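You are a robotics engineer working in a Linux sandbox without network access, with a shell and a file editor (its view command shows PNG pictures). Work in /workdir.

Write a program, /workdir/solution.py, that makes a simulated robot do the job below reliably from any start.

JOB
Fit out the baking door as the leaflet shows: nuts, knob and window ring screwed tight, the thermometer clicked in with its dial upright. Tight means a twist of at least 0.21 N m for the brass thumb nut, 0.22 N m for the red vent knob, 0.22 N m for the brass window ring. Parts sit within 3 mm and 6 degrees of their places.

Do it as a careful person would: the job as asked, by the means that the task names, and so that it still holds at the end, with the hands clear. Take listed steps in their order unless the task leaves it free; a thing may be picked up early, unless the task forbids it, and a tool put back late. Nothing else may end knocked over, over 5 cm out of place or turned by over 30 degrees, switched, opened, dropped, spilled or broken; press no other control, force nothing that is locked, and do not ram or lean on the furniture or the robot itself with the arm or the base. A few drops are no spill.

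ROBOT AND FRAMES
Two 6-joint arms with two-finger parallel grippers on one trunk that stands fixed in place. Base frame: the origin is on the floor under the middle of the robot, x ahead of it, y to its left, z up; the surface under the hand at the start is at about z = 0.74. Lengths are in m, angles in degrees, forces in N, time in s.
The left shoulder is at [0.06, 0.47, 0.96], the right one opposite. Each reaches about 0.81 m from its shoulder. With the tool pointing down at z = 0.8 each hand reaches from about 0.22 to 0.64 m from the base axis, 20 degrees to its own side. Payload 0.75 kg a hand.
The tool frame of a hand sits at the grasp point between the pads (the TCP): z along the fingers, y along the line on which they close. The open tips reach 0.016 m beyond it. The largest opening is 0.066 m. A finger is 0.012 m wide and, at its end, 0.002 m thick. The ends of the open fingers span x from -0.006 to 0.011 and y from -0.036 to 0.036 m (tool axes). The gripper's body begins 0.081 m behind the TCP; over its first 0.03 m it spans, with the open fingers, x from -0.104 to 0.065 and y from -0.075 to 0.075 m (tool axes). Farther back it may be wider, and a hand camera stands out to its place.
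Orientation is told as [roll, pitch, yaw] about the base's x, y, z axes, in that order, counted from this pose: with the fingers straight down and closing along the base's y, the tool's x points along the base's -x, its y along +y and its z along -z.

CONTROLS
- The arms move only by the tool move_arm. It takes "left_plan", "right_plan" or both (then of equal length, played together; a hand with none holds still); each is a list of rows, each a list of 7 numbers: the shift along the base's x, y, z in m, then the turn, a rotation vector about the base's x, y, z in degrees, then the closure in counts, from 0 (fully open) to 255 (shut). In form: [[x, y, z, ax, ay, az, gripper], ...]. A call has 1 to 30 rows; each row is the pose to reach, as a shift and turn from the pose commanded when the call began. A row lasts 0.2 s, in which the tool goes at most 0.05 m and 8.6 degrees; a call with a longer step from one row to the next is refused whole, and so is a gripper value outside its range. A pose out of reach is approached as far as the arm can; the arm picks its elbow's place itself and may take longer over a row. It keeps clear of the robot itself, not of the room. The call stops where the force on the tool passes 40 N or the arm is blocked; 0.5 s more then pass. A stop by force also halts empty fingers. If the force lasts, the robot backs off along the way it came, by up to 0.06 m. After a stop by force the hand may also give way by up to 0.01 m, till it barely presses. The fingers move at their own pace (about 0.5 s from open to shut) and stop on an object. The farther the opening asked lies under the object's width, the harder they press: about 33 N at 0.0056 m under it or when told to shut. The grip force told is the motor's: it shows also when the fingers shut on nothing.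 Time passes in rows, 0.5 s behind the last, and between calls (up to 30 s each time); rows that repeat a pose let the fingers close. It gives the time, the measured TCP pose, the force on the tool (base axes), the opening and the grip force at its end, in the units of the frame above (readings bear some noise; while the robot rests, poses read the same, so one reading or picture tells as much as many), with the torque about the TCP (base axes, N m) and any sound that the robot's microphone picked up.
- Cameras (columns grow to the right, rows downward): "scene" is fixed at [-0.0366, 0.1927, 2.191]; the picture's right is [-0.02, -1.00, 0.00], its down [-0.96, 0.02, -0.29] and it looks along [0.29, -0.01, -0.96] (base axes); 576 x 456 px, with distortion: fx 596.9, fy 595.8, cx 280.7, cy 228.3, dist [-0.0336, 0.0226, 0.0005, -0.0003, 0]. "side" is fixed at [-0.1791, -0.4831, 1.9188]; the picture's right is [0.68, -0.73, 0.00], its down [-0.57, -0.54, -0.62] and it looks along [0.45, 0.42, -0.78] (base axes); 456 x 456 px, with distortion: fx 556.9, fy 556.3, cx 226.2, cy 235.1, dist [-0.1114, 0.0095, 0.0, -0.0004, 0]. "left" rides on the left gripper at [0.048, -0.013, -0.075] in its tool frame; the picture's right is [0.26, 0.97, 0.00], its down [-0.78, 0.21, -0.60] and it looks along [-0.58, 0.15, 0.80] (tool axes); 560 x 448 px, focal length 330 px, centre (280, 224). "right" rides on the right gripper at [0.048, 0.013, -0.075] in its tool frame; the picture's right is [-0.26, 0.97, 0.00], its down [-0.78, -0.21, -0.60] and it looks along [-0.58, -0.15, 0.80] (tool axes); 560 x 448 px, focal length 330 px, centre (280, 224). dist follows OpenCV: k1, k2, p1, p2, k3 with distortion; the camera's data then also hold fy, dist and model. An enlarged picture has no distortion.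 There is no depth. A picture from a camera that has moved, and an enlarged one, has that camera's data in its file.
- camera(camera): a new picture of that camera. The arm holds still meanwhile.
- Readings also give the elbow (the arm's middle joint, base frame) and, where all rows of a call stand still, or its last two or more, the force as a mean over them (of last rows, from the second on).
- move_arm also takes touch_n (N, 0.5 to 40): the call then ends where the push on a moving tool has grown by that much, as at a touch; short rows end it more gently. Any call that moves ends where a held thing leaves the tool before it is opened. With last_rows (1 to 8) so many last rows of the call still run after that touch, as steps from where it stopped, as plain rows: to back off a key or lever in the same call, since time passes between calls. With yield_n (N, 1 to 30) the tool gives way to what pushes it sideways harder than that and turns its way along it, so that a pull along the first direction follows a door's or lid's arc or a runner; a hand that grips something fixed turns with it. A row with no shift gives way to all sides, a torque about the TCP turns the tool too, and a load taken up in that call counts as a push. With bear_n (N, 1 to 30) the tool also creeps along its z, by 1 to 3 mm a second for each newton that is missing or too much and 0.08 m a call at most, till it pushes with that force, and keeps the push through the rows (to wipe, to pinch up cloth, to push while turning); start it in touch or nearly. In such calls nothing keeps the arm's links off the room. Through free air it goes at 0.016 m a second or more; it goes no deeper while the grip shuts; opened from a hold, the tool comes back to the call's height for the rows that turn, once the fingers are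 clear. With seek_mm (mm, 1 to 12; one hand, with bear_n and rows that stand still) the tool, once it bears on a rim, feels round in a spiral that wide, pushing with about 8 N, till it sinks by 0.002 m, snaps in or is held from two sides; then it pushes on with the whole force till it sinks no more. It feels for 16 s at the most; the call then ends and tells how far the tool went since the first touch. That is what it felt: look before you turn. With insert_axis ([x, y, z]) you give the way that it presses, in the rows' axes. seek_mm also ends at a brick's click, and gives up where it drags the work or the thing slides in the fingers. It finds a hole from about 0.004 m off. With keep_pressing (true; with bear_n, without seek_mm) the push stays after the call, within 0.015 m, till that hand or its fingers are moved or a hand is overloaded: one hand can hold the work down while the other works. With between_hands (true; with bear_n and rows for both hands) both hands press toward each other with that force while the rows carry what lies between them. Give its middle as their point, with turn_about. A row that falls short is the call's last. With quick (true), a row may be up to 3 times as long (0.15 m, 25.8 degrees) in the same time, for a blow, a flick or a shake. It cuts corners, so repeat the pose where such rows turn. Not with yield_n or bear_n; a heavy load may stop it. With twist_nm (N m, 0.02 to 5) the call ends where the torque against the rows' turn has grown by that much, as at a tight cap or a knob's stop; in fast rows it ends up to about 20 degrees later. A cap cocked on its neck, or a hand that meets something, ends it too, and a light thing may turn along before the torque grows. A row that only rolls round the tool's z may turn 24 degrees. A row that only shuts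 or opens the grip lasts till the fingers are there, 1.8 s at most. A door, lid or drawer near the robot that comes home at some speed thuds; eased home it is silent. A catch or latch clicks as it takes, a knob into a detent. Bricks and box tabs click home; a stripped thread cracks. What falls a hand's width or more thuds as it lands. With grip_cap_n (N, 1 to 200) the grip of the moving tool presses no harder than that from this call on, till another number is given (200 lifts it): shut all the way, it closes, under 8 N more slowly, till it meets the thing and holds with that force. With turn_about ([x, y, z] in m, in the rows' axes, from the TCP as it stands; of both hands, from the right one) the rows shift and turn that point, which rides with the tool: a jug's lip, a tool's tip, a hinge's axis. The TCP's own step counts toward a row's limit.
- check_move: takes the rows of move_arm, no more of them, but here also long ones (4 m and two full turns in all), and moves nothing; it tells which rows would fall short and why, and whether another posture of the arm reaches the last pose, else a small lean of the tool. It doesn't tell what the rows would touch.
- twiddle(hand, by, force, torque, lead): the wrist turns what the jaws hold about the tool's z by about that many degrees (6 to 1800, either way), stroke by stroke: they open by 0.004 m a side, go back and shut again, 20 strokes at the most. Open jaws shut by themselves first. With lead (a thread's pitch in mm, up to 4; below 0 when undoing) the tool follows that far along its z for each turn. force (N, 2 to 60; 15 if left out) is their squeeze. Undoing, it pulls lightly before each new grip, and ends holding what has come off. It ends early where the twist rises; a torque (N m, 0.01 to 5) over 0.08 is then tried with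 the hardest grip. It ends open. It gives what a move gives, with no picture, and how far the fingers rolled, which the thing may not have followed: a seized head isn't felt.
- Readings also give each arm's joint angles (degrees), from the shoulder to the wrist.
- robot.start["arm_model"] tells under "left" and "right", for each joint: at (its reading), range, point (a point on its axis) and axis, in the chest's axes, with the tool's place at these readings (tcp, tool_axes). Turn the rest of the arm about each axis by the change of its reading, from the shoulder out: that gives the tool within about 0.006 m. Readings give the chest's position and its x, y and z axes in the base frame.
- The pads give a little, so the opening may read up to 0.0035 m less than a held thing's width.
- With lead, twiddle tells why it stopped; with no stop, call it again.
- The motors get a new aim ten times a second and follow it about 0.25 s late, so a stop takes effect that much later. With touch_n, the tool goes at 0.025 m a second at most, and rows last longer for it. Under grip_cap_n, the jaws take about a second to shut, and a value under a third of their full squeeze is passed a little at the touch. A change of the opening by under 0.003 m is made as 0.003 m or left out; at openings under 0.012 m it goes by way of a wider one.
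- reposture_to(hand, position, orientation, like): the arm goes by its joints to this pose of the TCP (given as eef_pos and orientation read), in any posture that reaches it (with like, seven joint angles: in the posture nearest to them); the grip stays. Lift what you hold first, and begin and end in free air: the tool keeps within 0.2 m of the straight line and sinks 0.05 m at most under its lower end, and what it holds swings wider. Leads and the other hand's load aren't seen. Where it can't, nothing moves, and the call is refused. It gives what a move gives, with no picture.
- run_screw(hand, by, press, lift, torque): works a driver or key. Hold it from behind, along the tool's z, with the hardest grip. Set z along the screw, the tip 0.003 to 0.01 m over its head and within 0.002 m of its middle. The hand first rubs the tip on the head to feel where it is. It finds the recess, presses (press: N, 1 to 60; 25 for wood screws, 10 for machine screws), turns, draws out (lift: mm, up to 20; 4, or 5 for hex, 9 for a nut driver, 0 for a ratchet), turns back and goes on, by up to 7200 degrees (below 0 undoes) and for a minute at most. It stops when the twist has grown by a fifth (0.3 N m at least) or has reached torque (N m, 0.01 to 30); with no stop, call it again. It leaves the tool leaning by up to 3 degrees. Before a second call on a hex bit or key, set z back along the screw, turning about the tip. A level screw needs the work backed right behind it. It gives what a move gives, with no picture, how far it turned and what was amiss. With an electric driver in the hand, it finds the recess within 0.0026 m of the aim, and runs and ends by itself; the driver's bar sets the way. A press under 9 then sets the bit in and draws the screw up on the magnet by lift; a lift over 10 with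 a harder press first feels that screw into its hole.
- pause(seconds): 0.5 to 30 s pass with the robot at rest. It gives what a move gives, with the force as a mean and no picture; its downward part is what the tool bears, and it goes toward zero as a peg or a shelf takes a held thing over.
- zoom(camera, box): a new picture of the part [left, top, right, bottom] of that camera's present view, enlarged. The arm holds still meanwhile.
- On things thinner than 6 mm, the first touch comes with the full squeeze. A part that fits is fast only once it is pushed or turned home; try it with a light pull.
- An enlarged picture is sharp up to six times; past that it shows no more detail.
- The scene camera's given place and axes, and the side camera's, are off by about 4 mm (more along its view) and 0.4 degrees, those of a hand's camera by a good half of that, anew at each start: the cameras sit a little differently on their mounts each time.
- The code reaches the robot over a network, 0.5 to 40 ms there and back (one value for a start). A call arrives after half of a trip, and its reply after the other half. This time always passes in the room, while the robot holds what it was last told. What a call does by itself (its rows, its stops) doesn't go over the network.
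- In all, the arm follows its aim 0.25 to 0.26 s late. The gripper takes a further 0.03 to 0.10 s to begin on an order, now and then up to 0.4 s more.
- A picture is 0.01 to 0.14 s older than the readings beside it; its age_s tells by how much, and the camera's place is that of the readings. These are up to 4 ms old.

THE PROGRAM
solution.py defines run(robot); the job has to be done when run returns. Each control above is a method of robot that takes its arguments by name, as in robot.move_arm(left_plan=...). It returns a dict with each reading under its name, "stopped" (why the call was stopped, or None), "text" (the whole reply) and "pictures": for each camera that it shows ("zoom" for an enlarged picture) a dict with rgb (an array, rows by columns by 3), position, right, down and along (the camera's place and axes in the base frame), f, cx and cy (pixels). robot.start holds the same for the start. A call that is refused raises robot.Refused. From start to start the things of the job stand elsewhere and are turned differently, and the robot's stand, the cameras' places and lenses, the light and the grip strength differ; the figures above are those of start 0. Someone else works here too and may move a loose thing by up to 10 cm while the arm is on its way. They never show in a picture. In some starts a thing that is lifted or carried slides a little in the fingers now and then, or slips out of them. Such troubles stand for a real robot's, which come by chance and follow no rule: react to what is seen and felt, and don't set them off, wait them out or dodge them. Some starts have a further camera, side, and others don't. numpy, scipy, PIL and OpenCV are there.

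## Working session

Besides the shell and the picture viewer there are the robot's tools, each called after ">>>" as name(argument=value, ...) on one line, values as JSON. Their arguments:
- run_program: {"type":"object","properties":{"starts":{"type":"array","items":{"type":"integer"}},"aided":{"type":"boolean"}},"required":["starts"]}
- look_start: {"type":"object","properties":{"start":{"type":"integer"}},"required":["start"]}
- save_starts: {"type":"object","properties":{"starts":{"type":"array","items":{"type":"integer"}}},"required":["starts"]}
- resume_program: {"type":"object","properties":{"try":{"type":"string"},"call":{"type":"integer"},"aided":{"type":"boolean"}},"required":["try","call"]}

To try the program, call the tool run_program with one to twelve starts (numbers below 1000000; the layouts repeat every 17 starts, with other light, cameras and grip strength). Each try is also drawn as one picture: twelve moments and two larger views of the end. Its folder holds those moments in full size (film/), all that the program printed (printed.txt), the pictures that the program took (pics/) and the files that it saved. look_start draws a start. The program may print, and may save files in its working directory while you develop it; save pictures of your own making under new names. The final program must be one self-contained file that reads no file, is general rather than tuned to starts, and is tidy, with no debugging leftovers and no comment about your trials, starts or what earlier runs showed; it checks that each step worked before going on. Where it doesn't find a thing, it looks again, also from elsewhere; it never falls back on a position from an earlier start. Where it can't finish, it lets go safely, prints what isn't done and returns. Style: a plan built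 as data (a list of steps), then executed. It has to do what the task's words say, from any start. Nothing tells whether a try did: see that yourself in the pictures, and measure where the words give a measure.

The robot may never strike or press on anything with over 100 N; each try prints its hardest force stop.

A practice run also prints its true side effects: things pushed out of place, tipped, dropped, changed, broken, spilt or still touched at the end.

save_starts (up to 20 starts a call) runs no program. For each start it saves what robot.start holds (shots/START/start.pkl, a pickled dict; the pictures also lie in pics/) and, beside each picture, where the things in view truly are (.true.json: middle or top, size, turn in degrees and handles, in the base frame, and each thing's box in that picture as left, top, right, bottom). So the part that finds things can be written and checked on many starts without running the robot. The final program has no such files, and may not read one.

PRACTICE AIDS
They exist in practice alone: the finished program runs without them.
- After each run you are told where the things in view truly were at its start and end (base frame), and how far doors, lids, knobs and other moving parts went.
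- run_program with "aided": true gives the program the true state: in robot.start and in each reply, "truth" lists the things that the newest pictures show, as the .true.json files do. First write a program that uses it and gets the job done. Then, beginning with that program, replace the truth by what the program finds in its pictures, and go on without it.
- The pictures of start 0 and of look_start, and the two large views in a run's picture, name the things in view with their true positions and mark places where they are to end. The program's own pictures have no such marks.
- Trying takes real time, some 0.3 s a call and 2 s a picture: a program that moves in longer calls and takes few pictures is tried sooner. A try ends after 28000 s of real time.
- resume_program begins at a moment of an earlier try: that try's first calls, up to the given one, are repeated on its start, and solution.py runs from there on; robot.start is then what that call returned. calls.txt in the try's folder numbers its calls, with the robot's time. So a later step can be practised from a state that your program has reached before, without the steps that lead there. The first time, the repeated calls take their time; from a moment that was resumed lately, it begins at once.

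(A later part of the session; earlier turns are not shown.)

```bash
cd /workdir; cat src/40_arm.py
```

```text
# ---------------------------------------------------------------------------------- one arm

FULL_OPENING = 0.066
TCP = np.zeros(3)


class Arm:
    """Moves one arm to true poses.

    A joint sticks until its aim leads it by more than its friction band, so each move adds that
    lead. Rows without a turn are followed most exactly, so fine moves are plain shifts.
    """
    STIFFNESS = np.array([3.2, 3.1, 5.2, 0.4, 1.2, 0.22])
    MOUNT_SIGMA = np.array([2.5, 2.5, 2.5, 0.25, 0.25, 0.25])

    def __init__(self, robot, side):
        self.robot, self.side = robot, side
        self.outward = 1 if side == "left" else -1
        self.shoulder = np.array([0.06, 0.47 * self.outward, 0.96])
        self.nominal, self.chain = Chain(self.shoulder), Chain(self.shoulder)
        self.note(robot.start)
        self.opening = FULL_OPENING
        self.told_mount = self.read_pose.inverse() @ View(robot.start["pictures"][side]).told
        self.mount = self.told_mount
        self.errors = np.zeros(len(Chain.SIGMA) + 6)
        self.sightings = []
        self.heard = ""
        self.regain_aim()

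    def note(self, reply):
        """Keep this arm's readings of a reply."""
        axes = Rotation.from_euler("xyz", reply[f"{self.side}_orientation"], degrees=True).as_matrix()
        self.read_pose = Pose(reply[f"{self.side}_eef_pos"], axes @ FINGERS_DOWN)
        self.q = self.nominal.joints(self.read_pose)
        self.joint_readings = list(reply[f"{self.side}_joint angles"])
        self.width = float(reply[f"{self.side}_grip_width"])
        self.twist = -float(self.read_pose.R[:, 2] @ reply[f"{self.side}_torque"])

    @property
    def tool(self):
        return self.chain.tool(self.q)

    @property
    def lead(self):
        return self.solved(self.nominal, self.aim) - self.q - self.sag(self.q)

    def solved(self, chain, tool):
        q = chain.joints(tool)
        if q is None:
            raise Trouble(f"the {self.side} arm cannot reach that far")
        return q

    @staticmethod
    def sag(q):
        """The lead that each joint needs to bear the arm's weight."""
        upper, fore, hand = levers(q)
        return -np.array([0, 0.6 + 1.2 * upper + 0.2 * hand, 0.88 * fore + 0.13 * hand - 0.45, 0, 0.1 + 0.2 * hand, 0])

    @staticmethod
    def band(q):
        """The further lead at which each joint begins to move."""
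        upper, fore, hand = levers(q)
        return np.array([0.17, 0.52 + 0.55 * abs(upper) + 0.3 * fore + 0.15 * hand, 0.52 + 0.08 * hand, 0.15, 0.3, 0.22])

    def miss(self, goal, tip=TCP):
        return goal.apply(tip) - self.tool.apply(tip)

    # -- motion

    def regain_aim(self):
        """Command the pose that is read, so that the commanded pose is known exactly."""
        angles = Rotation.from_matrix(self.read_pose.R @ FINGERS_DOWN).as_euler("xyz", degrees=True)
        self.aim, self.astray = self.read_pose, False
        self.note(self.robot.reposture_to(hand=self.side, position=self.aim.p.tolist(), orientation=angles.tolist(),
                                          like=self.joint_readings))

    def follow(self, aims, **options):
        """Send these aims as rows, with more rows and calls where they lie far apart."""
        aims, closure = list(aims), 255 * (1 - self.opening / FULL_OPENING)
        while aims:
            rows = [np.zeros(6)]
            while aims and norm(rows[-1][3:]) < 150:
                row = aims[0].offset_from(self.aim) * np.repeat([MM, 1], 3)
                shift, turn = np.split(row - rows[-1], 2)
                rolls = norm(shift) < 0.02 * MM and norm(np.cross(turn, aims[0].R[:, 2])) < 0.02
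                parts = int(1 + max(norm(shift) / 0.049, norm(turn) / (23.5 if rolls else 8.5)))
                if len(rows) + parts > 31 and len(rows) > 1:
                    break
                rows += list(np.linspace(rows[-1], row, parts + 1)[1:])
                end = aims.pop(0)
            plan = [np.r_[row, closure].round(6).tolist() for row in rows[1:]]
            reply = self.robot.move_arm(**{f"{self.side}_plan": plan}, **options)
            self.note(reply)
            self.heard += reply["text"]
            self.aim = end
            if reply["stopped"] or "out of reach" in reply["text"]:
                self.aim, self.astray = self.nominal.tool(self.q + self.sag(self.q)), True
                raise Stopped(f"the {self.side} arm {reply['stopped'] or 'fell short'}")

    def send(self, aims, **options):
        """Lead the aim through these joint angles."""
        poses, last = [], self.q + self.lead
        for q in aims:
            change = np.abs(q - last)
            parts = int(1 + max(change[:5].max() / 8, change[5] / (23 if change[:5].max() < 1e-4 else 8)))
            poses += [self.nominal.tool(step + self.sag(step)) for step in np.linspace(last, q, parts + 1)[1:]]
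            last = q
        self.follow(poses, **options)

    def shift(self, *shifts):
        self.follow([self.aim.shifted(shift) for shift in shifts])

    def slide(self, way):
        """Shift in short rows."""
        self.shift(*np.linspace(0, 1, int(2 + norm(way) / (4 * MM)))[1:, None] * way)

    def drive(self, path, push=0, **options):
        """Take the joints through a path; push is a further lead."""
        last, lead = self.q, np.clip(self.lead, -self.band(self.q), self.band(self.q))
        aims = []
        for q in path:
            step = np.where(np.abs(q - last) > 0.02, q - last, 0)
            ahead = np.where(step != 0, np.sign(step) * self.band(q), lead)
            if not aims and np.abs(ahead - lead).max() > 0.5:
                aims.append(last + lead + 0.8 * (ahead - lead) + push)
            last, lead = last + step, ahead
            aims.append(last + lead + push)
        self.send(aims, **options)
        if norm(self.miss(self.chain.tool(last))) > 0.02:
            self.relax()
            raise Trouble(f"the {self.side} arm is held up")

    def relax(self):
        """Stop pushing: friction alone holds the arm where it is."""
        self.send([self.q])

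    def pushing(self, tip, newtons):
        """The joints' leads with which this point of the tool frame presses straight down."""
        sinking = np.array([self.tool.apply(tip) - self.chain.tool(self.q + 0.01 * e).apply(tip) for e in np.eye(6)])
        levers = np.degrees(sinking[:, 2] / 0.01)
        return newtons * levers / self.STIFFNESS + np.clip(levers / 0.1, -1, 1) * self.band(self.q)

    def glide(self, goal, step=0.03):
        """Move in a straight line, slowing toward the end."""
        start, way = self.tool, goal.offset_from(self.tool)
        count = int(1 + 1.4 * max(norm(way[:3]) * MM / step, norm(way[3:]) / 8))
        shares = np.sin(np.pi / 2 * np.arange(1, count + 1) / count)
        self.drive([self.solved(self.chain, start.nudged(share * way)) for share in shares])

    def swing(self, *stations):
        """Move joint by joint through these joint angles."""
        path, last = [], self.q
        for q in stations:
            way = self.chain.tool(q).offset_from(self.chain.tool(last))
            count = int(1 + max(norm(way[:3]) / 40, norm(way[3:]) / 7.5, np.abs(q - last).max() / 9))
            path += [last + (q - last) * (k + 1) / count for k in range(count)]
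            last = q
        self.drive(path + [last])

    def settle(self, goal, tip, within):
        """Come down onto the goal, again and again from the same side, until the tip stands over its place."""
        self.glide(goal, 0.015)
        sinking = self.solved(self.nominal, self.read_pose.raised(-0.01)) - self.q
        sense = np.array([1, 1, np.sign(sinking[2]), 0, 0, 0])
        back = self.nominal.links(self.q - sense * (2.3 * self.band(self.q) + 0.15))[1] - self.nominal.links(self.q)[1]
        back = back * min(1, 0.04 / norm(back)) + 5 * MM * UP
        for _ in range(6):
            miss = self.miss(goal, tip)
            if norm(miss) > 0.012:
                self.glide(goal, 0.015)
                continue
            self.shift(*(miss + share * back for share in (0.8, 1, 0.6, 0.3, 0.12, 0.04, 0)))
            miss = self.miss(goal, tip)
            if norm(miss[:2]) < within and abs(miss[2]) < 2 * MM:
                return

    def press(self, goal, tip, newtons, wiggle=0):
        """Press straight down for a moment with the tip above its place, rolling to and fro by wiggle."""
        above = self.solved(self.chain, self.tool.shifted(self.miss(goal, tip) * [0.6, 0.6, 0]))
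        lead, push = self.lead, self.pushing(tip, newtons) + above - self.q
        rising = [self.q + lead + share * (push - lead) for share in (0.4, 0.7, 1)]
        self.send(rising + [rising[-1] + turn * wiggle * np.eye(6)[5] for turn in (1, -1, 0)])

    def open(self, opening):
        """Move the fingers, with the joints relaxed; an opening of 0 grips."""
        self.opening = opening
        self.send([self.q] * 2)

    # -- the hand camera

    def look(self, points=None):
        """A picture from the hand camera, enlarged around these points if any are given."""
        if points is None:
            picture = self.robot.camera(camera=self.side)["pictures"][self.side]
        else:
            local = (self.tool @ self.mount).local(points)
            pixels = np.array([280, 224]) + 330 * local[:, :2] / np.maximum(local[:, 2:], 0.01)
            half = np.array([1.25, 1]) * np.clip((np.ptp(pixels, axis=0) / [2.5, 2]).max(), 50, 224)
            middle = np.clip((pixels.min(0) + pixels.max(0)) / 2, half, [560, 448] - half)
            box = np.r_[middle - half, middle + half].tolist()
            picture = self.robot.zoom(camera=self.side, box=box)["pictures"]["zoom"]
        view = View(picture)
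        self.read_pose = view.told @ self.told_mount.inverse()
        self.q = self.nominal.joints(self.read_pose)
        view.pose = self.tool @ self.mount
        for hull in Hand.jaws(self.width):
            view.cover(self.tool.apply(hull), view.f / 110)
        return view

    def sight_fingers(self):
        """Find where the camera truly sits on the hand from the fingers' edges."""
        view = self.look()
        view.free[:] = 1
        match = Match(view, Hand.outline(self.width), lambda x: self.told_mount.nudged(x).inverse(),
                      self.MOUNT_SIGMA, (16, 10, 5, 3, 2), faint=5)
        if match.share < 0.6:
            return False
        self.sightings.append((None, self.told_mount.nudged(match.x), match.covariance(0.1, 0.02)))
        self.calibrate()
        return True

    def calibrate(self):
        """Fit the arm's and the camera's errors to all the camera poses that were measured."""
        def misses(errors):
            chain, mount = Chain(self.shoulder, errors[:-6]), self.told_mount.nudged(errors[-6:])
            return np.concatenate([weight @ (mount if q is None else chain.tool(q) @ mount).offset_from(seen)
                                   for (q, seen, _), weight in zip(self.sightings, weights)] + [errors / sigma])

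        sigma = np.r_[Chain.SIGMA, self.MOUNT_SIGMA]
        weights = [np.linalg.inv(np.linalg.cholesky(spread)) for _, _, spread in self.sightings]
        self.errors = least_squares(misses, self.errors, loss="soft_l1", f_scale=2.5, x_scale=sigma, max_nfev=12).x
        self.chain, self.mount = Chain(self.shoulder, self.errors[:-6]), self.told_mount.nudged(self.errors[-6:])

    def sight_door(self, door, hiding=(), rough=False):
        """Measure the camera's pose against the door and let the arm's model agree with it here.

        Gives whether the door was found; None if too little of it is in sight.
        """
        view = self.look()
        for hull in hiding:
            view.cover(hull, 3)
        if rough:
            view.pose = turned_onto_spots(view, door.apply(DOOR.RIVETS))
        sigma, reaches = ([12, 12, 12, 3, 3, 3], (14, 9, 6, 3, 2)) if rough else ([2, 2, 2, 0.5, 0.5, 0.5], (8, 5, 3, 2))
        match = Match(view, DOOR.outline, lambda x: view.pose.nudged(x).inverse() @ door, sigma, reaches)
        if match.share < 0.6 or match.count < (90 if rough else 35):
            return False if match.share < 0.4 and len(match.rows) > 60 else None
        self.sightings.append((self.q, view.pose.nudged(match.x), match.covariance(0.25, 0.05)))
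        self.calibrate()
        eye = self.tool @ self.mount
        match = Match(view, DOOR.outline, lambda x: eye.nudged(x).inverse() @ door, [0.3] * 3 + [0.05] * 3, (3, 2))
        self.chain.base = eye.nudged(match.x) @ eye.inverse() @ self.chain.base
        return True
```

```bash
cd /workdir; cat src/70_hands.py
```

```text
# ---------------------------------------------------------------------------------- handling

LEVEL = ([1, 0, 0], [0, 1, 0])
HOVER = 0.05


def rise(arm, load=NO_LOAD):
    """Lift the hand till it clears everything."""
    goal = aloft(arm.tool, load)
    if goal.p[2] - arm.tool.p[2] > 0.021:
        arm.glide(within_reach(arm, goal))


def drawn_back(arm, q):
    """Joint angles with the hand turned as it is, but higher up and at a middling reach."""
    _, wrist, tool = arm.chain.links(q)
    drawn = arm.shoulder + rot_z(q[0]) @ [0.38, 0, max(wrist[2] - arm.shoulder[2] + 0.06, 0.2)]
    back = arm.chain.joints(tool.shifted(drawn - wrist))
    return q if back is None else back


def travel(arm, room, tool, load=NO_LOAD):
    """Rise clear of everything and swing to above this pose."""
    rise(arm, load)
    goal = arm.solved(arm.chain, within_reach(arm, aloft(tool, load)))
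    first, second = (drawn_back(arm, q) for q in (arm.q, goal))
    ways = ([goal], [first, goal], [second, goal], [first, second, goal])
    arm.swing(*next((way for way in ways if room.lets_pass(arm, way, load)), ways[-1]))


def hover(arm, room, tool, height, load=NO_LOAD):
    """Go to at most this height above a pose."""
    travel(arm, room, tool, load)
    if arm.tool.p[2] > tool.p[2] + height + 0.01 or norm(arm.miss(tool)[:2]) > 0.01:
        arm.glide(tool.raised(min(height, -arm.miss(tool)[2])))


def park(arm, room):
    """Take the arm out to the side, where it hides nothing and is out of the other's way."""
    side = 78 * arm.outward
    tool = Pose(arm.shoulder + rot_z(side) @ [0.36, 0, 0.05], tool_axes(side))
    if norm(arm.miss(tool)) > 0.05:
        travel(arm, room, tool)


def look_from(arm, room, target, yaw, lean, distance, roll=0):
    """Point the hand camera at a target, with the hand turned by yaw from the arm's line; gives whether it can."""
    axes = tool_axes(heading(target - arm.shoulder) + yaw, lean) @ rot_x(roll)
    eye = target - distance * axes @ arm.mount.R @ unit([0, -0.27, 1])
    tool = within_reach(arm, Pose(eye - axes @ arm.mount.p, axes), 0.56)
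    if arm.chain.leeway(tool) < 4 or room.crowding(tool.raised(-0.03), FULL_OPENING):
        return False
    travel(arm, room, tool.raised(-0.02))
    return True


def calibrate(arm, room, door):
    """Look at the door with the hand turned in different ways until the arm's errors are known."""
    seen, fingers = 0, False
    for x, y, *stance in ((-60, 60, 0, 15, 0.33), (0, 0, 0, 12, 0.29), (-20, 30, 65, 0, 0.27, 15), (-20, 30, -70, 5, 0.27, -15),
                          (-70, 90, 150, -5, 0.28), (-40, 40, -140, -5, 0.28), (40, 0, -15, 25, 0.27),
                          (-60, 80, 30, 10, 0.3, -10), (-60, 80, -30, 10, 0.3, 10)):
        if look_from(arm, room, door.apply([x * MM, y * MM * arm.outward, DOOR.TOP]), *stance):
            fingers = fingers or arm.sight_fingers()
            seen += bool(arm.sight_door(door, rough=True))
        if seen >= 6 and fingers:
            break
    if seen < 4 or not fingers:
        raise Trouble(f"the {arm.side} camera could not make out the door")


def convincing(match):
    return match.share > 0.45 and match.count > 25


def sight_loose(arm, part, reach):
    """Fit a part that rests within reach of where it is thought to be; gives whether it is there."""
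    kind, tipped = part.kind, 20 < part.pose.tilt < 160
    view = arm.look(np.vstack([np.vstack(part.hulls) + shift for shift in grid(reach, reach, LEVEL)]))
    turns = np.arange(-12, 13, 3) if kind.period or tipped else [0]
    guesses = [part.pose.turned_about(part.centre, rot_z(turn)) for turn in turns]
    tilting = 2 if tipped or kind is THERMOMETER else 0.3
    pose, match = locate(view, kind.shape, guesses, grid(reach, MM, LEVEL), MM, [5, 5, 1.5, tilting, tilting, 4])
    if convincing(match):
        part.pose = pose
    return convincing(match)


def sight_held(arm, kind, hold):
    """Fit the held part, which may have slid in the fingers; gives its pose in the tool frame, or None."""
    corners = hold.apply(np.vstack(kind.shape.hulls))
    view = arm.look(arm.tool.apply(np.vstack([corners + shift for shift in grid(7 * MM, 7 * MM, np.eye(3))])))
    tool, sigma = arm.tool, [3, 0.7, 3, 1, 4, 2]
    pose, match = refine(view, kind.shape, tool @ hold, sigma, 1.5 * MM, tool.R)
    if match.share < 0.8:
        waist = hold.apply(kind.pinch * MM * UP)
        guesses = [tool @ hold.turned_about(waist, rot_y(turn)) for turn in range(-24, 25, 4)]
        slid = locate(view, kind.shape, guesses, grid(12 * MM, 0.8 * MM, tool.R.T[[0, 2]]), 0.8 * MM, sigma, tool.R, 5)
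        if slid[1].share > match.share + 0.08:
            pose, match = slid
    return tool.inverse() @ pose if convincing(match) else None


def straddle(arm, grasp, part):
    """Bring the open fingers down on both sides of the part."""
    tool = grasp.tool(part.pose)
    back = unit(UP - tool.R[2, 1] * tool.R[:, 1])
    arm.opening = grasp.opening
    arm.settle(tool.shifted((((np.vstack(part.hulls) - part.waist) @ back).max() + 10 * MM) * back), TCP, MM)
    for short in (1.5 * MM, 0, 0):
        miss = arm.miss(tool.shifted(short * back))
        if miss @ back < -MM:
            arm.slide((miss + (miss @ back) * back) / 2)
    miss = arm.miss(tool)
    if norm(miss - np.clip(miss @ back, 0, 5 * MM) * back) > 4 * MM:
        raise Trouble(f"the fingers did not get round the {part.kind.name}")


def holding(arm, grasp):
    return abs(arm.width - grasp.width + 1.5 * MM) < 3.2 * MM


def pinch(arm, grasp):
    arm.open(0)
    if not holding(arm, grasp):
        raise Trouble(f"the fingers did not close on the {grasp.kind.name}")


def lower(arm, home, tip, entry, rest):
    """Feed a held part down its guide, pressing where it sticks above rest; gives how high above home it stops."""
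    forces, lag = [3, 6, 9], 0
    while True:
        miss = arm.miss(home, tip)
        step = np.clip(-miss[2] - rest, 4 * MM, 15 * MM) if -miss[2] < entry - 4 * MM else 4 * MM
        arm.slide(np.r_[miss[:2] / 2, -step])
        height = -arm.miss(home, tip)[2]
        lag = max(lag + step + miss[2] + height, 0)
        if height < -3 * MM:
            return height
        if lag > 5 * MM:
            if height < rest or not forces or height > entry - 2 * MM and len(forces) < 3:
                return height
            arm.press(home, tip, forces.pop(0), wiggle=2)
            arm.send([arm.q + arm.pushing(tip, 0)])
            lag = 2 * MM


def let_go(arm, opening):
    arm.open(opening)
    arm.glide(within_reach(arm, arm.tool.raised(min(HOVER, aloft(arm.tool).p[2] - arm.tool.p[2])), 0.597), 0.015)
    arm.opening = FULL_OPENING
    if arm.astray:
        arm.regain_aim()


class Strokes:
    """A hand that turns a seated part about its upright axis; its angle runs clockwise from 0 to span."""
    PITCH = 1.25 * MM

    def __init__(self, arm, grasp, span, part):
        self.arm, self.grasp, self.span, self.part = arm, grasp, span, part
        self.angle, self.turned = 0, 0
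        self.tip = grasp.tool(part.pose).local(part.waist)

    def tool(self, angle):
        return self.grasp.tool(self.part.pose @ Pose(R=rot_z(-angle)))

    @property
    def offset(self):
        """Where the part is from its place between the fingers, in the tool's axes."""
        return self.arm.tool.local(self.part.waist) - self.tip

    def turn_to(self, angle, step, push=0):
        """Turn the hand, upright in rows of this step, with this further lead in its joints."""
        arm = self.arm
        angles = np.linspace(self.angle, angle, int(2 + abs(angle - self.angle) / (8 if self.grasp.lean else step)))[1:]
        if self.grasp.lean:
            arm.drive([arm.solved(arm.chain, self.tool(angle)) for angle in angles], push)
        else:
            arm.send([arm.q + push + (angle - self.angle) * np.eye(6)[5] for angle in angles])
        self.angle = angle + self.tool(angle).offset_from(arm.tool)[5]

    def grip_at(self, angle):
        """Turn the open hand to this angle and take hold."""
        arm = self.arm
        if abs(angle - self.angle) > 1:
            self.turn_to(angle, 23)
        for _ in range(2):
            if abs(self.offset[0]) > 1.2 * MM or norm(self.offset) > 2.5 * MM:
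                arm.glide(self.tool(angle))
        if abs(self.offset[0]) > 2.5 * MM or norm(self.offset) > 4.5 * MM:
            let_go(arm, self.grasp.opening)
            straddle(arm, replace(self.grasp, yaw=self.grasp.yaw - angle), self.part)
        pinch(arm, self.grasp)
        self.angle = angle + self.tool(angle).offset_from(arm.tool)[5]

    def release(self):
        self.arm.open(self.grasp.opening)

    def turn(self, turn):
        """Turn the part by so much, in as many strokes as that takes."""
        count = int(1 + abs(turn) / self.span)
        for stroke in [turn / count] * count:
            self.grip_at(np.clip(self.angle, max(-stroke, 0), self.span - max(stroke, 0)))
            self.turn_to(self.angle + stroke, 11)
            self.release()

    def twist_by(self, turn, newtons):
        """Turn the gripped part on while bearing down on it; gives the twist at the end."""
        arm, goal = self.arm, self.angle + turn
        push = arm.pushing(self.tip, newtons) - arm.pushing(self.tip, 0) * (1 if self.grasp.lean else 0.6)
        self.turned += turn
        self.turn_to(goal, 13, push)
        self.turned -= goal - self.angle
        self.part.pose = self.part.pose.shifted(-self.offset[1] * arm.tool.R[:, 1] * [1, 1, 0])
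        return arm.twist / np.cos(np.radians(self.grasp.lean))

    def tighten(self, twist, due):
        """Screw the part on till it resists with this twist, or the fingers keep slipping at nearly as much.

        It runs down in long strokes, and in small steps where it drags or nears the turn at which it is due.
        """
        step, twists = np.degrees(3 * MM / self.grasp.width), [0, 0]
        self.grip_at(0)
        while len(twists) < 300:
            if self.angle > self.span - step or abs(self.offset[0]) > 3 * MM:
                self.release()
                self.grip_at(0)
            free = due - 100 - self.turned if max(twists[-3:]) < 0.55 * twist else 0
            turn = np.clip(min(free, self.span - self.angle), step, 150)
            twists.append(self.twist_by(turn, 1.5 if self.turned < 400 else 0))
            self.part.pose = self.part.pose.raised(-self.PITCH * turn / 360 * (self.turned < due))
            slipping = sum(felt > 0.72 * twist for felt in twists) >= 12
            if min(twists[-2:]) > twist or twists[-1] > 1.35 * twist or slipping:
                return
        raise Trouble(f"the {self.part.kind.name} does not get tight")


def needle_heading(view, pose):
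    """Where the red needle points on the dial of a thermometer at this pose, or None if it isn't seen."""
    cells = 0.25 * MM * np.stack([*np.mgrid[-110:111, -110:111], np.zeros((221, 221))], -1)
    pixels = view.project(pose.apply(THERMOMETER.shape.height * UP) + cells)
    red, green, blue = np.moveaxis(view.colours(pixels) + 2, 2, 0)
    redness = np.log(2 * red / (green + blue))
    reddish = (redness > np.median(redness[70:-70, 70:-70]) + 0.3) & view.shows(pixels)
    count, labels = cv2.connectedComponents(np.uint8(reddish))
    patches = sorted((cells[labels == k][:, :2] for k in range(1, count)), key=len, reverse=True)
    for patch in patches:
        if len(patch) > 120:
            spread, axes = np.linalg.eigh(np.cov(patch.T))
            middle = patch.mean(0)
            if spread[1] > 30 * spread[0] and abs(middle @ axes[:, 0]) < 6 * MM < abs(middle @ axes[:, 1]) < 18 * MM:
                return heading(axes[:, 1] * np.sign(middle @ axes[:, 1]))
    return None
```

```bash
cd /workdir; cat src/80_job.py src/90_plan.py
```

```text
# ---------------------------------------------------------------------------------- the job

STAND = [rectangle(-200, 190, -800, 800, 830)] + [ring_of(0.11, 0.93) + [0.06, y, 0] for y in (0.47, -0.47)]
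NEEDLE_UPRIGHT = 121.5


@dataclass(eq=False)
class Fitting:
    """Where a part belongs on the door.

    The heights are in mm above its seat: at entry it meets its guide, and it rests no higher than
    rest until it is screwed or clicked home. Seated, it is hidden up to sunk. Its thread is about
    turn degrees long, and it is screwed on till the wrist reads this twist (N m), which leaves a
    margin over the twist that the job asks for.
    """
    name: str
    kind: Kind
    seat: Pose
    entry: float
    rest: float = 2.5
    sunk: float = 0
    turn: float = 0
    twist: float = 0


@dataclass
class Load:
    """A part in a hand: its pose in the tool frame, and the pose from which it was taken."""
    arm: Arm
    grasp: Grasp
    part: Part
    hold: Pose
    origin: Pose

    @property
    def points(self):
        return self.hold.apply(np.vstack(self.part.kind.shape.hulls))


class Job:
    """What is known of the bench, and the actions that the plan is made of.

    It keeps how high each fitted part is above its seat and how far it has been screwed on, the parts
    that were not where they had been seen, and the poses of the hands at which something went wrong.
    """

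    def __init__(self, robot):
        self.robot = robot
        self.arms = [Arm(robot, side) for side in ("left", "right")]
        self.door, self.load = None, None
        self.leaflet, self.holders, self.loose = [], [], []
        self.heights, self.turned = {}, {}
        self.mistaken, self.mishaps = [], []

    def seated(self, fitting):
        return Part(fitting.kind, (self.door @ fitting.seat).raised(self.heights[fitting]))

    def fitted_hulls(self, but=None):
        return [hull for fitting in self.heights if fitting is not but for hull in self.seated(fitting).hulls]

    def room(self, but=None):
        """The room as it is, without this loose part or fitting."""
        hulls = STAND + self.leaflet + [holder.pose.p + HOLDER_PLATE for holder in self.holders]
        hulls += [hull for part in self.holders + self.loose if part is not but for hull in part.hulls]
        hulls += self.fitted_hulls(but) + [self.door.apply(hull) for hull in DOOR.hulls if self.door]
        return Room(hulls, self.mishaps)

    def clear_for(self, arm=None):
        for other in self.arms:
            if other is not arm:
                park(other, self.room())

    def nearest_arm(self, place):
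        return min(self.arms, key=lambda arm: norm(place - arm.shoulder))

    # -- seeing

    def survey(self):
        """Find the door and the loose parts with the fixed camera."""
        self.clear_for()
        survey = Survey(overview(self.robot))
        door = survey.find_door()
        if self.door is None or np.abs(door.apply(DOOR.rim) - self.door.apply(DOOR.rim)).max() > 1.2 * MM:
            self.door = door
        self.ignore_door(survey)
        self.leaflet = self.leaflet or survey.find_leaflet()
        survey.ignore(self.leaflet)
        self.holders = self.holders or survey.find_parts(HOLDERS, door)
        fitted = [fitting.kind for fitting in self.heights]
        self.loose = []
        self.add_loose(survey, [kind for kind in KINDS for _ in range(kind.count - fitted.count(kind))])

    def ignore_door(self, survey):
        survey.ignore([self.door.apply(DOOR.rim)], ["any", "iron"])
        survey.ignore([self.door.apply(hull) for hull in DOOR.hulls[1:]] + self.fitted_hulls())

    def plausible(self, part):
        """False for what is only a holder's plate, or has been looked for there in vain."""
        on_plate = any((np.abs(part.centre - holder.pose.p)[:2] < HOLDER_PLATE[2, :2] + 2 * MM).all() for holder in self.holders)
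        missed = any(other.kind is part.kind and norm(other.centre - part.centre) < 8 * MM
                     and abs(other.pose.tilt - part.pose.tilt) < 15 for other in self.mistaken)
        return not missed and (part.kind is THERMOMETER or not on_plate)

    def add_loose(self, survey, kinds):
        for part in survey.find_parts(kinds, self.door, self.plausible):
            if part.kind is THERMOMETER and part.pose.tilt < 20:
                others = [holder for holder in self.holders if holder.kind is not HOLDERS[0]]
                self.holders = others + [Part(HOLDERS[0], part.pose)]
                part.pose = part.pose.raised(6 * MM)
            self.loose.append(part)

    def parts(self, kind):
        return [part for part in self.loose if part.kind is kind]

    def search(self, kind):
        """Look with the hand cameras for such a part: where it was last seen, then all over the bench."""
        places = [part.centre[:2] for part in self.mistaken if part.kind is kind][-1:]
        places += [(x, side * y) for side in (1, -1) for x in (0.32, 0.62) for y in (0.1, 0.33, 0.58)]
        for x, y in places:
            middle = np.array([x, y, TABLE])
            arm = self.nearest_arm(middle)
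            self.clear_for(arm)
            if any(look_from(arm, self.room(), middle, 0, lean, 0.36) for lean in (-15, 0, 15)):
                survey = Survey(close_up(arm, middle))
                self.ignore_door(survey)
                survey.ignore(self.leaflet + [hull for part in self.loose for hull in part.hulls])
                self.add_loose(survey, [kind])
                if self.parts(kind):
                    return
        self.mistaken = []
        raise Trouble(f"no {kind.name} is to be seen")

    def look_again(self, part):
        self.mistaken.append(part)
        self.survey()

    def calibrate(self, side):
        arm = next(arm for arm in self.arms if arm.side == side)
        self.clear_for(arm)
        calibrate(arm, self.room(), self.door)

    def sight_door(self, arm):
        hiding = self.fitted_hulls() + [hull for part in self.loose for hull in part.hulls]
        if arm.sight_door(self.door, hiding) is False:
            raise Trouble("the door is not where it was")

    def look_at(self, arm, fitting, depth=0):
        """A close picture of a fitted part, which may have sunk by depth."""
        corners = np.vstack(self.seated(fitting).hulls)
        corners = corners[corners[:, 2] > corners[:, 2].min() + (fitting.sunk - 0.1) * MM]
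        corners = np.vstack([corners, corners - depth * UP])
        return arm.look(np.vstack([corners + shift for shift in grid(8 * MM, 8 * MM, np.eye(3))]))

    def sight_seated(self, arm, fitting):
        """Measure how high a part sits on its guide; gives its pose, or None if it isn't made out."""
        part, shape = self.seated(fitting), fitting.kind.shape.sunk(fitting.sunk * MM)
        depth = max(self.heights[fitting] - 4 * MM, 0)
        rises = np.arange(-depth - 7 * MM, 7.1 * MM, 0.5 * MM)
        shifts = np.vstack([grid(2.1 * MM, 0.7 * MM, LEVEL) + rise * UP for rise in rises])
        turns = np.arange(-42, 43, 6) if fitting.kind is DISC else [0]
        guesses = [part.pose @ Pose(R=rot_z(turn)) for turn in turns]
        pose, match = locate(self.look_at(arm, fitting, depth), shape, guesses, shifts, 0.8 * MM, [0.5, 0.5, 3, 0.5, 0.5, 3])
        if not convincing(match):
            return None
        self.heights[fitting] += (pose.p - part.pose.p)[2]
        return pose

    def views_of(self, arm, place):
        """Leave the hand camera where it is, then point it at the place from other sides."""
        yield
        for yaw in (0, 65, -65):
            if look_from(arm, self.room(), place, yaw, 5, 0.25):
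                yield

    def misfits(self, arm, fitting, highest):
        """None as soon as the part is seen rightly turned and no higher than highest (mm); else the poses seen."""
        poses, period = [], fitting.kind.period
        for _ in self.views_of(arm, self.seated(fitting).centre):
            self.sight_door(arm)
            if pose := self.sight_seated(arm, fitting):
                askew = period and abs(wrap(pose.yaw - self.seated(fitting).pose.yaw, period)) > 3.5
                if self.heights[fitting] < highest * MM and not askew:
                    return None
                poses.append(pose)
        return poses

    # -- carrying

    def take(self, arm, grasp, part):
        """Take hold of a loose part; gives False if it is not as planned for."""
        room = self.room(part)
        self.clear_for(arm)
        hover(arm, room, grasp.tool(part.pose), HOVER)
        if not sight_loose(arm, part, 16 * MM):
            if not any(sight_loose(arm, part, 36 * MM) for _ in self.views_of(arm, part.centre)):
                self.look_again(part)
                return False
        tool = grasp.tool(part.pose)
        crowding = room.crowding(tool, grasp.opening)
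        if arm.chain.leeway(tool) < 0 or crowding == np.inf:
            return False
        if norm(arm.miss(tool)[:2]) > 0.02 or norm(tool.offset_from(arm.tool)[3:]) > 15:
            hover(arm, room, tool, HOVER)
        grasp = replace(grasp, narrow=crowding >= Room.CRAMPED)
        straddle(arm, grasp, part)
        pinch(arm, grasp)
        hold = arm.tool.inverse() @ part.pose
        self.load = Load(arm, grasp, part, hold.shifted(hold.apply(part.kind.pinch * MM * UP) * [0, -1, 0]), part.pose)
        return True

    def put(self, target, entry=0, rest=2.5 * MM, on_door=False):
        """Set the load down at the target, by way of a guide that begins at entry; gives how high it stopped."""
        load, arm, kind = self.load, self.load.arm, self.load.part.kind
        hover(arm, self.room(load.part), (target @ load.hold.inverse()).raised(entry), 0.02, load.points)
        for _ in range(4):
            if not holding(arm, load.grasp):
                raise Trouble(f"the {kind.name} has slipped")
            load.hold = sight_held(arm, kind, load.hold) or load.hold
            load.part.pose = arm.tool @ load.hold
            if on_door:
                self.sight_door(arm)
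            home, tip = target @ load.hold.inverse(), load.hold.p
            arm.settle(home.raised(entry + 4 * MM), tip, 0.45 * MM if entry else 2 * MM)
            height = lower(arm, home, tip, entry, rest)
            if height < max(rest, entry - 16 * MM) or not entry:
                load.part.pose, self.load = target, None
                let_go(arm, load.grasp.opening)
                return height
            arm.relax()
            arm.glide(home.raised(entry + 0.015), 0.01)
        raise Trouble(f"the {kind.name} does not go in")

    def fetch(self, fitting, part=None):
        """Carry this part, or the handiest, to its seat, by way of a resting place where one grasp won't do."""
        kind = fitting.kind
        for _ in range(10):
            if not self.parts(kind):
                self.search(kind)
            routes = [(Router(self.arms, self.room(part), kind).route(part.pose, self.door @ fitting.seat, self.door), part)
                      for part in ([part] if part in self.loose else self.parts(kind))]
            (cost, *leg), part = min(routes, key=lambda route: route[0][0])
            if cost == np.inf:
                self.look_again(part)
                continue
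            arm, grasp, target, last = leg
            if not self.take(arm, grasp, part):
                continue
            if last:
                self.heights[fitting] = self.put(target, fitting.entry * MM, fitting.rest * MM, on_door=True)
                self.loose.remove(part)
                return arm
            self.put(target)
        raise Trouble(f"no hand can bring the {kind.name} to its place")

    def reach_for(self, fitting):
        """Get a hand ready above a seated part to turn it."""
        arm, grasp, span = turning_grasp(self.arms, self.room(fitting), fitting.kind, self.seated(fitting).pose)
        self.clear_for(arm)
        hover(arm, self.room(), grasp.tool(self.seated(fitting).pose), 0.035)
        self.sight_door(arm)
        self.sight_seated(arm, fitting)
        return Strokes(arm, grasp, span, self.seated(fitting))

    # -- the plan's actions

    def fit(self, fitting):
        """Put a part in its place; take it up again where it is seen to sit too high."""
        part = None
        for _ in range(3):
            if fitting in self.heights:
                arm = self.nearest_arm(self.seated(fitting).centre)
                self.clear_for(arm)
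                look_from(arm, self.room(), self.seated(fitting).centre, 0, 15, 0.25)
            else:
                arm = self.fetch(fitting, part)
            felt = self.heights[fitting]
            poses = self.misfits(arm, fitting, fitting.rest)
            if poses is None:
                return
            if len(poses) < 2 and felt < fitting.rest * MM:
                self.heights[fitting] = felt
                return
            if not poses:
                raise Trouble(f"the {fitting.name} cannot be made out in its place")
            del self.heights[fitting]
            part = Part(fitting.kind, poses[-1])
            self.loose.append(part)
        raise Trouble(f"the {fitting.name} does not sit in its place")

    def screw(self, fitting):
        """Screw a part down until it is tight; undo it where it gets tight before it is down."""
        strokes = self.reach_for(fitting)
        straddle(strokes.arm, strokes.grasp, strokes.part)
        strokes.turned = self.turned.get(fitting, 0)
        try:
            strokes.tighten(fitting.twist, fitting.turn)
        finally:
            self.turned[fitting] = strokes.turned
        let_go(strokes.arm, strokes.grasp.opening)
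        if strokes.turned < fitting.turn - 400 and self.misfits(strokes.arm, fitting, 4):
            strokes = self.reach_for(fitting)
            straddle(strokes.arm, strokes.grasp, strokes.part)
            strokes.turn(-360 - self.turned.pop(fitting))
            raise Trouble(f"the {fitting.name} went on askew")
        self.heights[fitting] = 0

    def dial_error(self, arm, fitting):
        """By how much the dial has to be turned clockwise to stand upright."""
        for _ in range(2):
            needle = needle_heading(self.look_at(arm, fitting), self.seated(fitting).pose)
            if needle is not None:
                return wrap(needle - NEEDLE_UPRIGHT - self.door.yaw)
        raise Trouble("the dial cannot be read")

    def turn_upright(self, fitting):
        """Turn the thermometer until its dial reads upright."""
        strokes = self.reach_for(fitting)
        error = self.dial_error(strokes.arm, fitting)
        if abs(error) > 2:
            straddle(strokes.arm, strokes.grasp, strokes.part)
            for _ in range(4):
                if abs(error) > 1.5:
                    strokes.turn(error)
                    error = self.dial_error(strokes.arm, fitting)
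            let_go(strokes.arm, strokes.grasp.opening)
        if abs(error) > 3.5:
            raise Trouble("the dial is not upright")

    def click(self, fitting):
        """Press on the dial with both fingertips, harder whenever it stops sinking, till it snaps in."""
        def snapped():
            return any("snap" in arm.heard for arm in self.arms)

        strokes = self.reach_for(fitting)
        arm, tips, axes = strokes.arm, np.array([3, 0, 16.6]) * MM, strokes.tool(0).R
        home = Pose((self.door @ fitting.seat).apply(fitting.kind.shape.height * UP) - axes @ tips, axes)
        if not snapped():
            arm.opening, newtons = 0.034, 1
            arm.settle(home.raised(self.heights[fitting] + 5 * MM), tips, MM)
            while newtons < 35 and not snapped() and arm.miss(home, tips)[2] < 6 * MM:
                before = arm.tool.apply(tips)[2]
                arm.press(home, tips, newtons)
                newtons += 4 if arm.tool.apply(tips)[2] > before - 1.5 * MM else 0
            let_go(arm, arm.opening)
        if not snapped() and self.misfits(arm, fitting, 2.5) is not None:
            raise Trouble("the thermometer did not click in")
        self.heights[fitting] = 0

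    def put_back(self):
        """Take the load back to where it came from, or failing that set it down where the hand is."""
        load = self.load
        try:
            self.put(load.origin, 44 * MM * (load.part.kind is THERMOMETER and load.origin.tilt < 20))
        except (Trouble, self.robot.Refused):
            if self.load and holding(load.arm, load.grasp):
                lower(load.arm, load.arm.tool.raised(TABLE - load.arm.tool.apply(load.points)[:, 2].min()), TCP, 0, np.inf)

    def recover(self):
        """Set down what is held, get the hands clear and look at the bench anew."""
        self.mishaps += [arm.tool for arm in self.arms]
        if self.load and holding(self.load.arm, self.load.grasp):
            self.put_back()
        self.load = None
        for arm in sorted(self.arms, key=lambda arm: arm.opening):
            arm.astray = True
            let_go(arm, min(arm.width + 14 * MM, FULL_OPENING))
        self.survey()


# ---------------------------------------------------------------------------------- the leaflet

def seat(place, height=0, yaw=0):
    return Pose(place + height * MM * UP, rot_z(yaw))


WINDOW_GLASS = Fitting("sight glass", GLASS, seat(DOOR.WINDOW), entry=4, rest=2.7, sunk=4)
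SOCKET_BUSH = Fitting("bush", BUSH, seat(DOOR.SOCKET, -16), entry=16, sunk=16)
WINDOW_RING = Fitting("window ring", RING, seat(DOOR.WINDOW, -8), entry=16, rest=10, turn=1060, twist=0.42)
DIAL = Fitting("thermometer", THERMOMETER, seat(DOOR.SOCKET, -32), entry=44, rest=28, sunk=44)
LEFT_SPACER = Fitting("left spacer", SPACER, seat(DOOR.STUDS[0]), entry=71)
RIGHT_SPACER = Fitting("right spacer", SPACER, seat(DOOR.STUDS[1]), entry=71)
HANDLE = Fitting("handle bar", BAR, seat(DOOR.STUDS.mean(0), 36, 90), entry=13 + 22)
LEFT_NUT = Fitting("left thumb nut", NUT, seat(DOOR.STUDS[0], 58), entry=13, rest=10.5, turn=2160, twist=0.32)
RIGHT_NUT = Fitting("right thumb nut", NUT, seat(DOOR.STUDS[1], 58), entry=13, rest=10.5, turn=2160, twist=0.32)
VENT_DISC = Fitting("vent disc", DISC, seat(DOOR.VENT), entry=47)
VENT_COLLAR = Fitting("collar", COLLAR, seat(DOOR.VENT, 18), entry=29)
VENT_KNOB = Fitting("vent knob", KNOB, seat(DOOR.VENT, 34), entry=13, rest=10.5, turn=2000, twist=0.35)

PLAN = [
    (Job.survey,),
    (Job.calibrate, "left"),
    (Job.calibrate, "right"),
    (Job.fit, WINDOW_GLASS),
    (Job.fit, SOCKET_BUSH),
    (Job.fit, WINDOW_RING),
    (Job.screw, WINDOW_RING),
    (Job.survey,),
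    (Job.fit, DIAL),
    (Job.turn_upright, DIAL),
    (Job.click, DIAL),
    (Job.turn_upright, DIAL),
    (Job.fit, LEFT_SPACER),
    (Job.fit, RIGHT_SPACER),
    (Job.fit, HANDLE),
    (Job.fit, LEFT_NUT),
    (Job.screw, LEFT_NUT),
    (Job.survey,),
    (Job.fit, RIGHT_NUT),
    (Job.screw, RIGHT_NUT),
    (Job.survey,),
    (Job.fit, VENT_DISC),
    (Job.fit, VENT_COLLAR),
    (Job.fit, VENT_KNOB),
    (Job.screw, VENT_KNOB),
    (Job.clear_for,),
]
ATTEMPTS = 6


def describe(step):
    action, *details = step
    return " ".join([action.__name__.replace("_", " ")] + [getattr(detail, "name", detail) for detail in details])


def carry_out(job, step):
    """Do one step of the plan, tidying up and trying again where it goes wrong; gives whether it got done."""
    action, *details = step
    for attempt in range(ATTEMPTS):
        try:
            if attempt:
                job.recover()
            action(job, *details)
            return True
        except (Trouble, job.robot.Refused) as trouble:
            print(f"{describe(step)}: {trouble}")
    return False


def run(robot):
    job = Job(robot)
    for index, step in enumerate(PLAN):
        if not carry_out(job, step):
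            carry_out(job, (Job.recover,))
            print("Not done:", "; ".join(describe(step) for step in PLAN[index:] if len(step) > 1))
            return
    print("The door is fitted out.")
```

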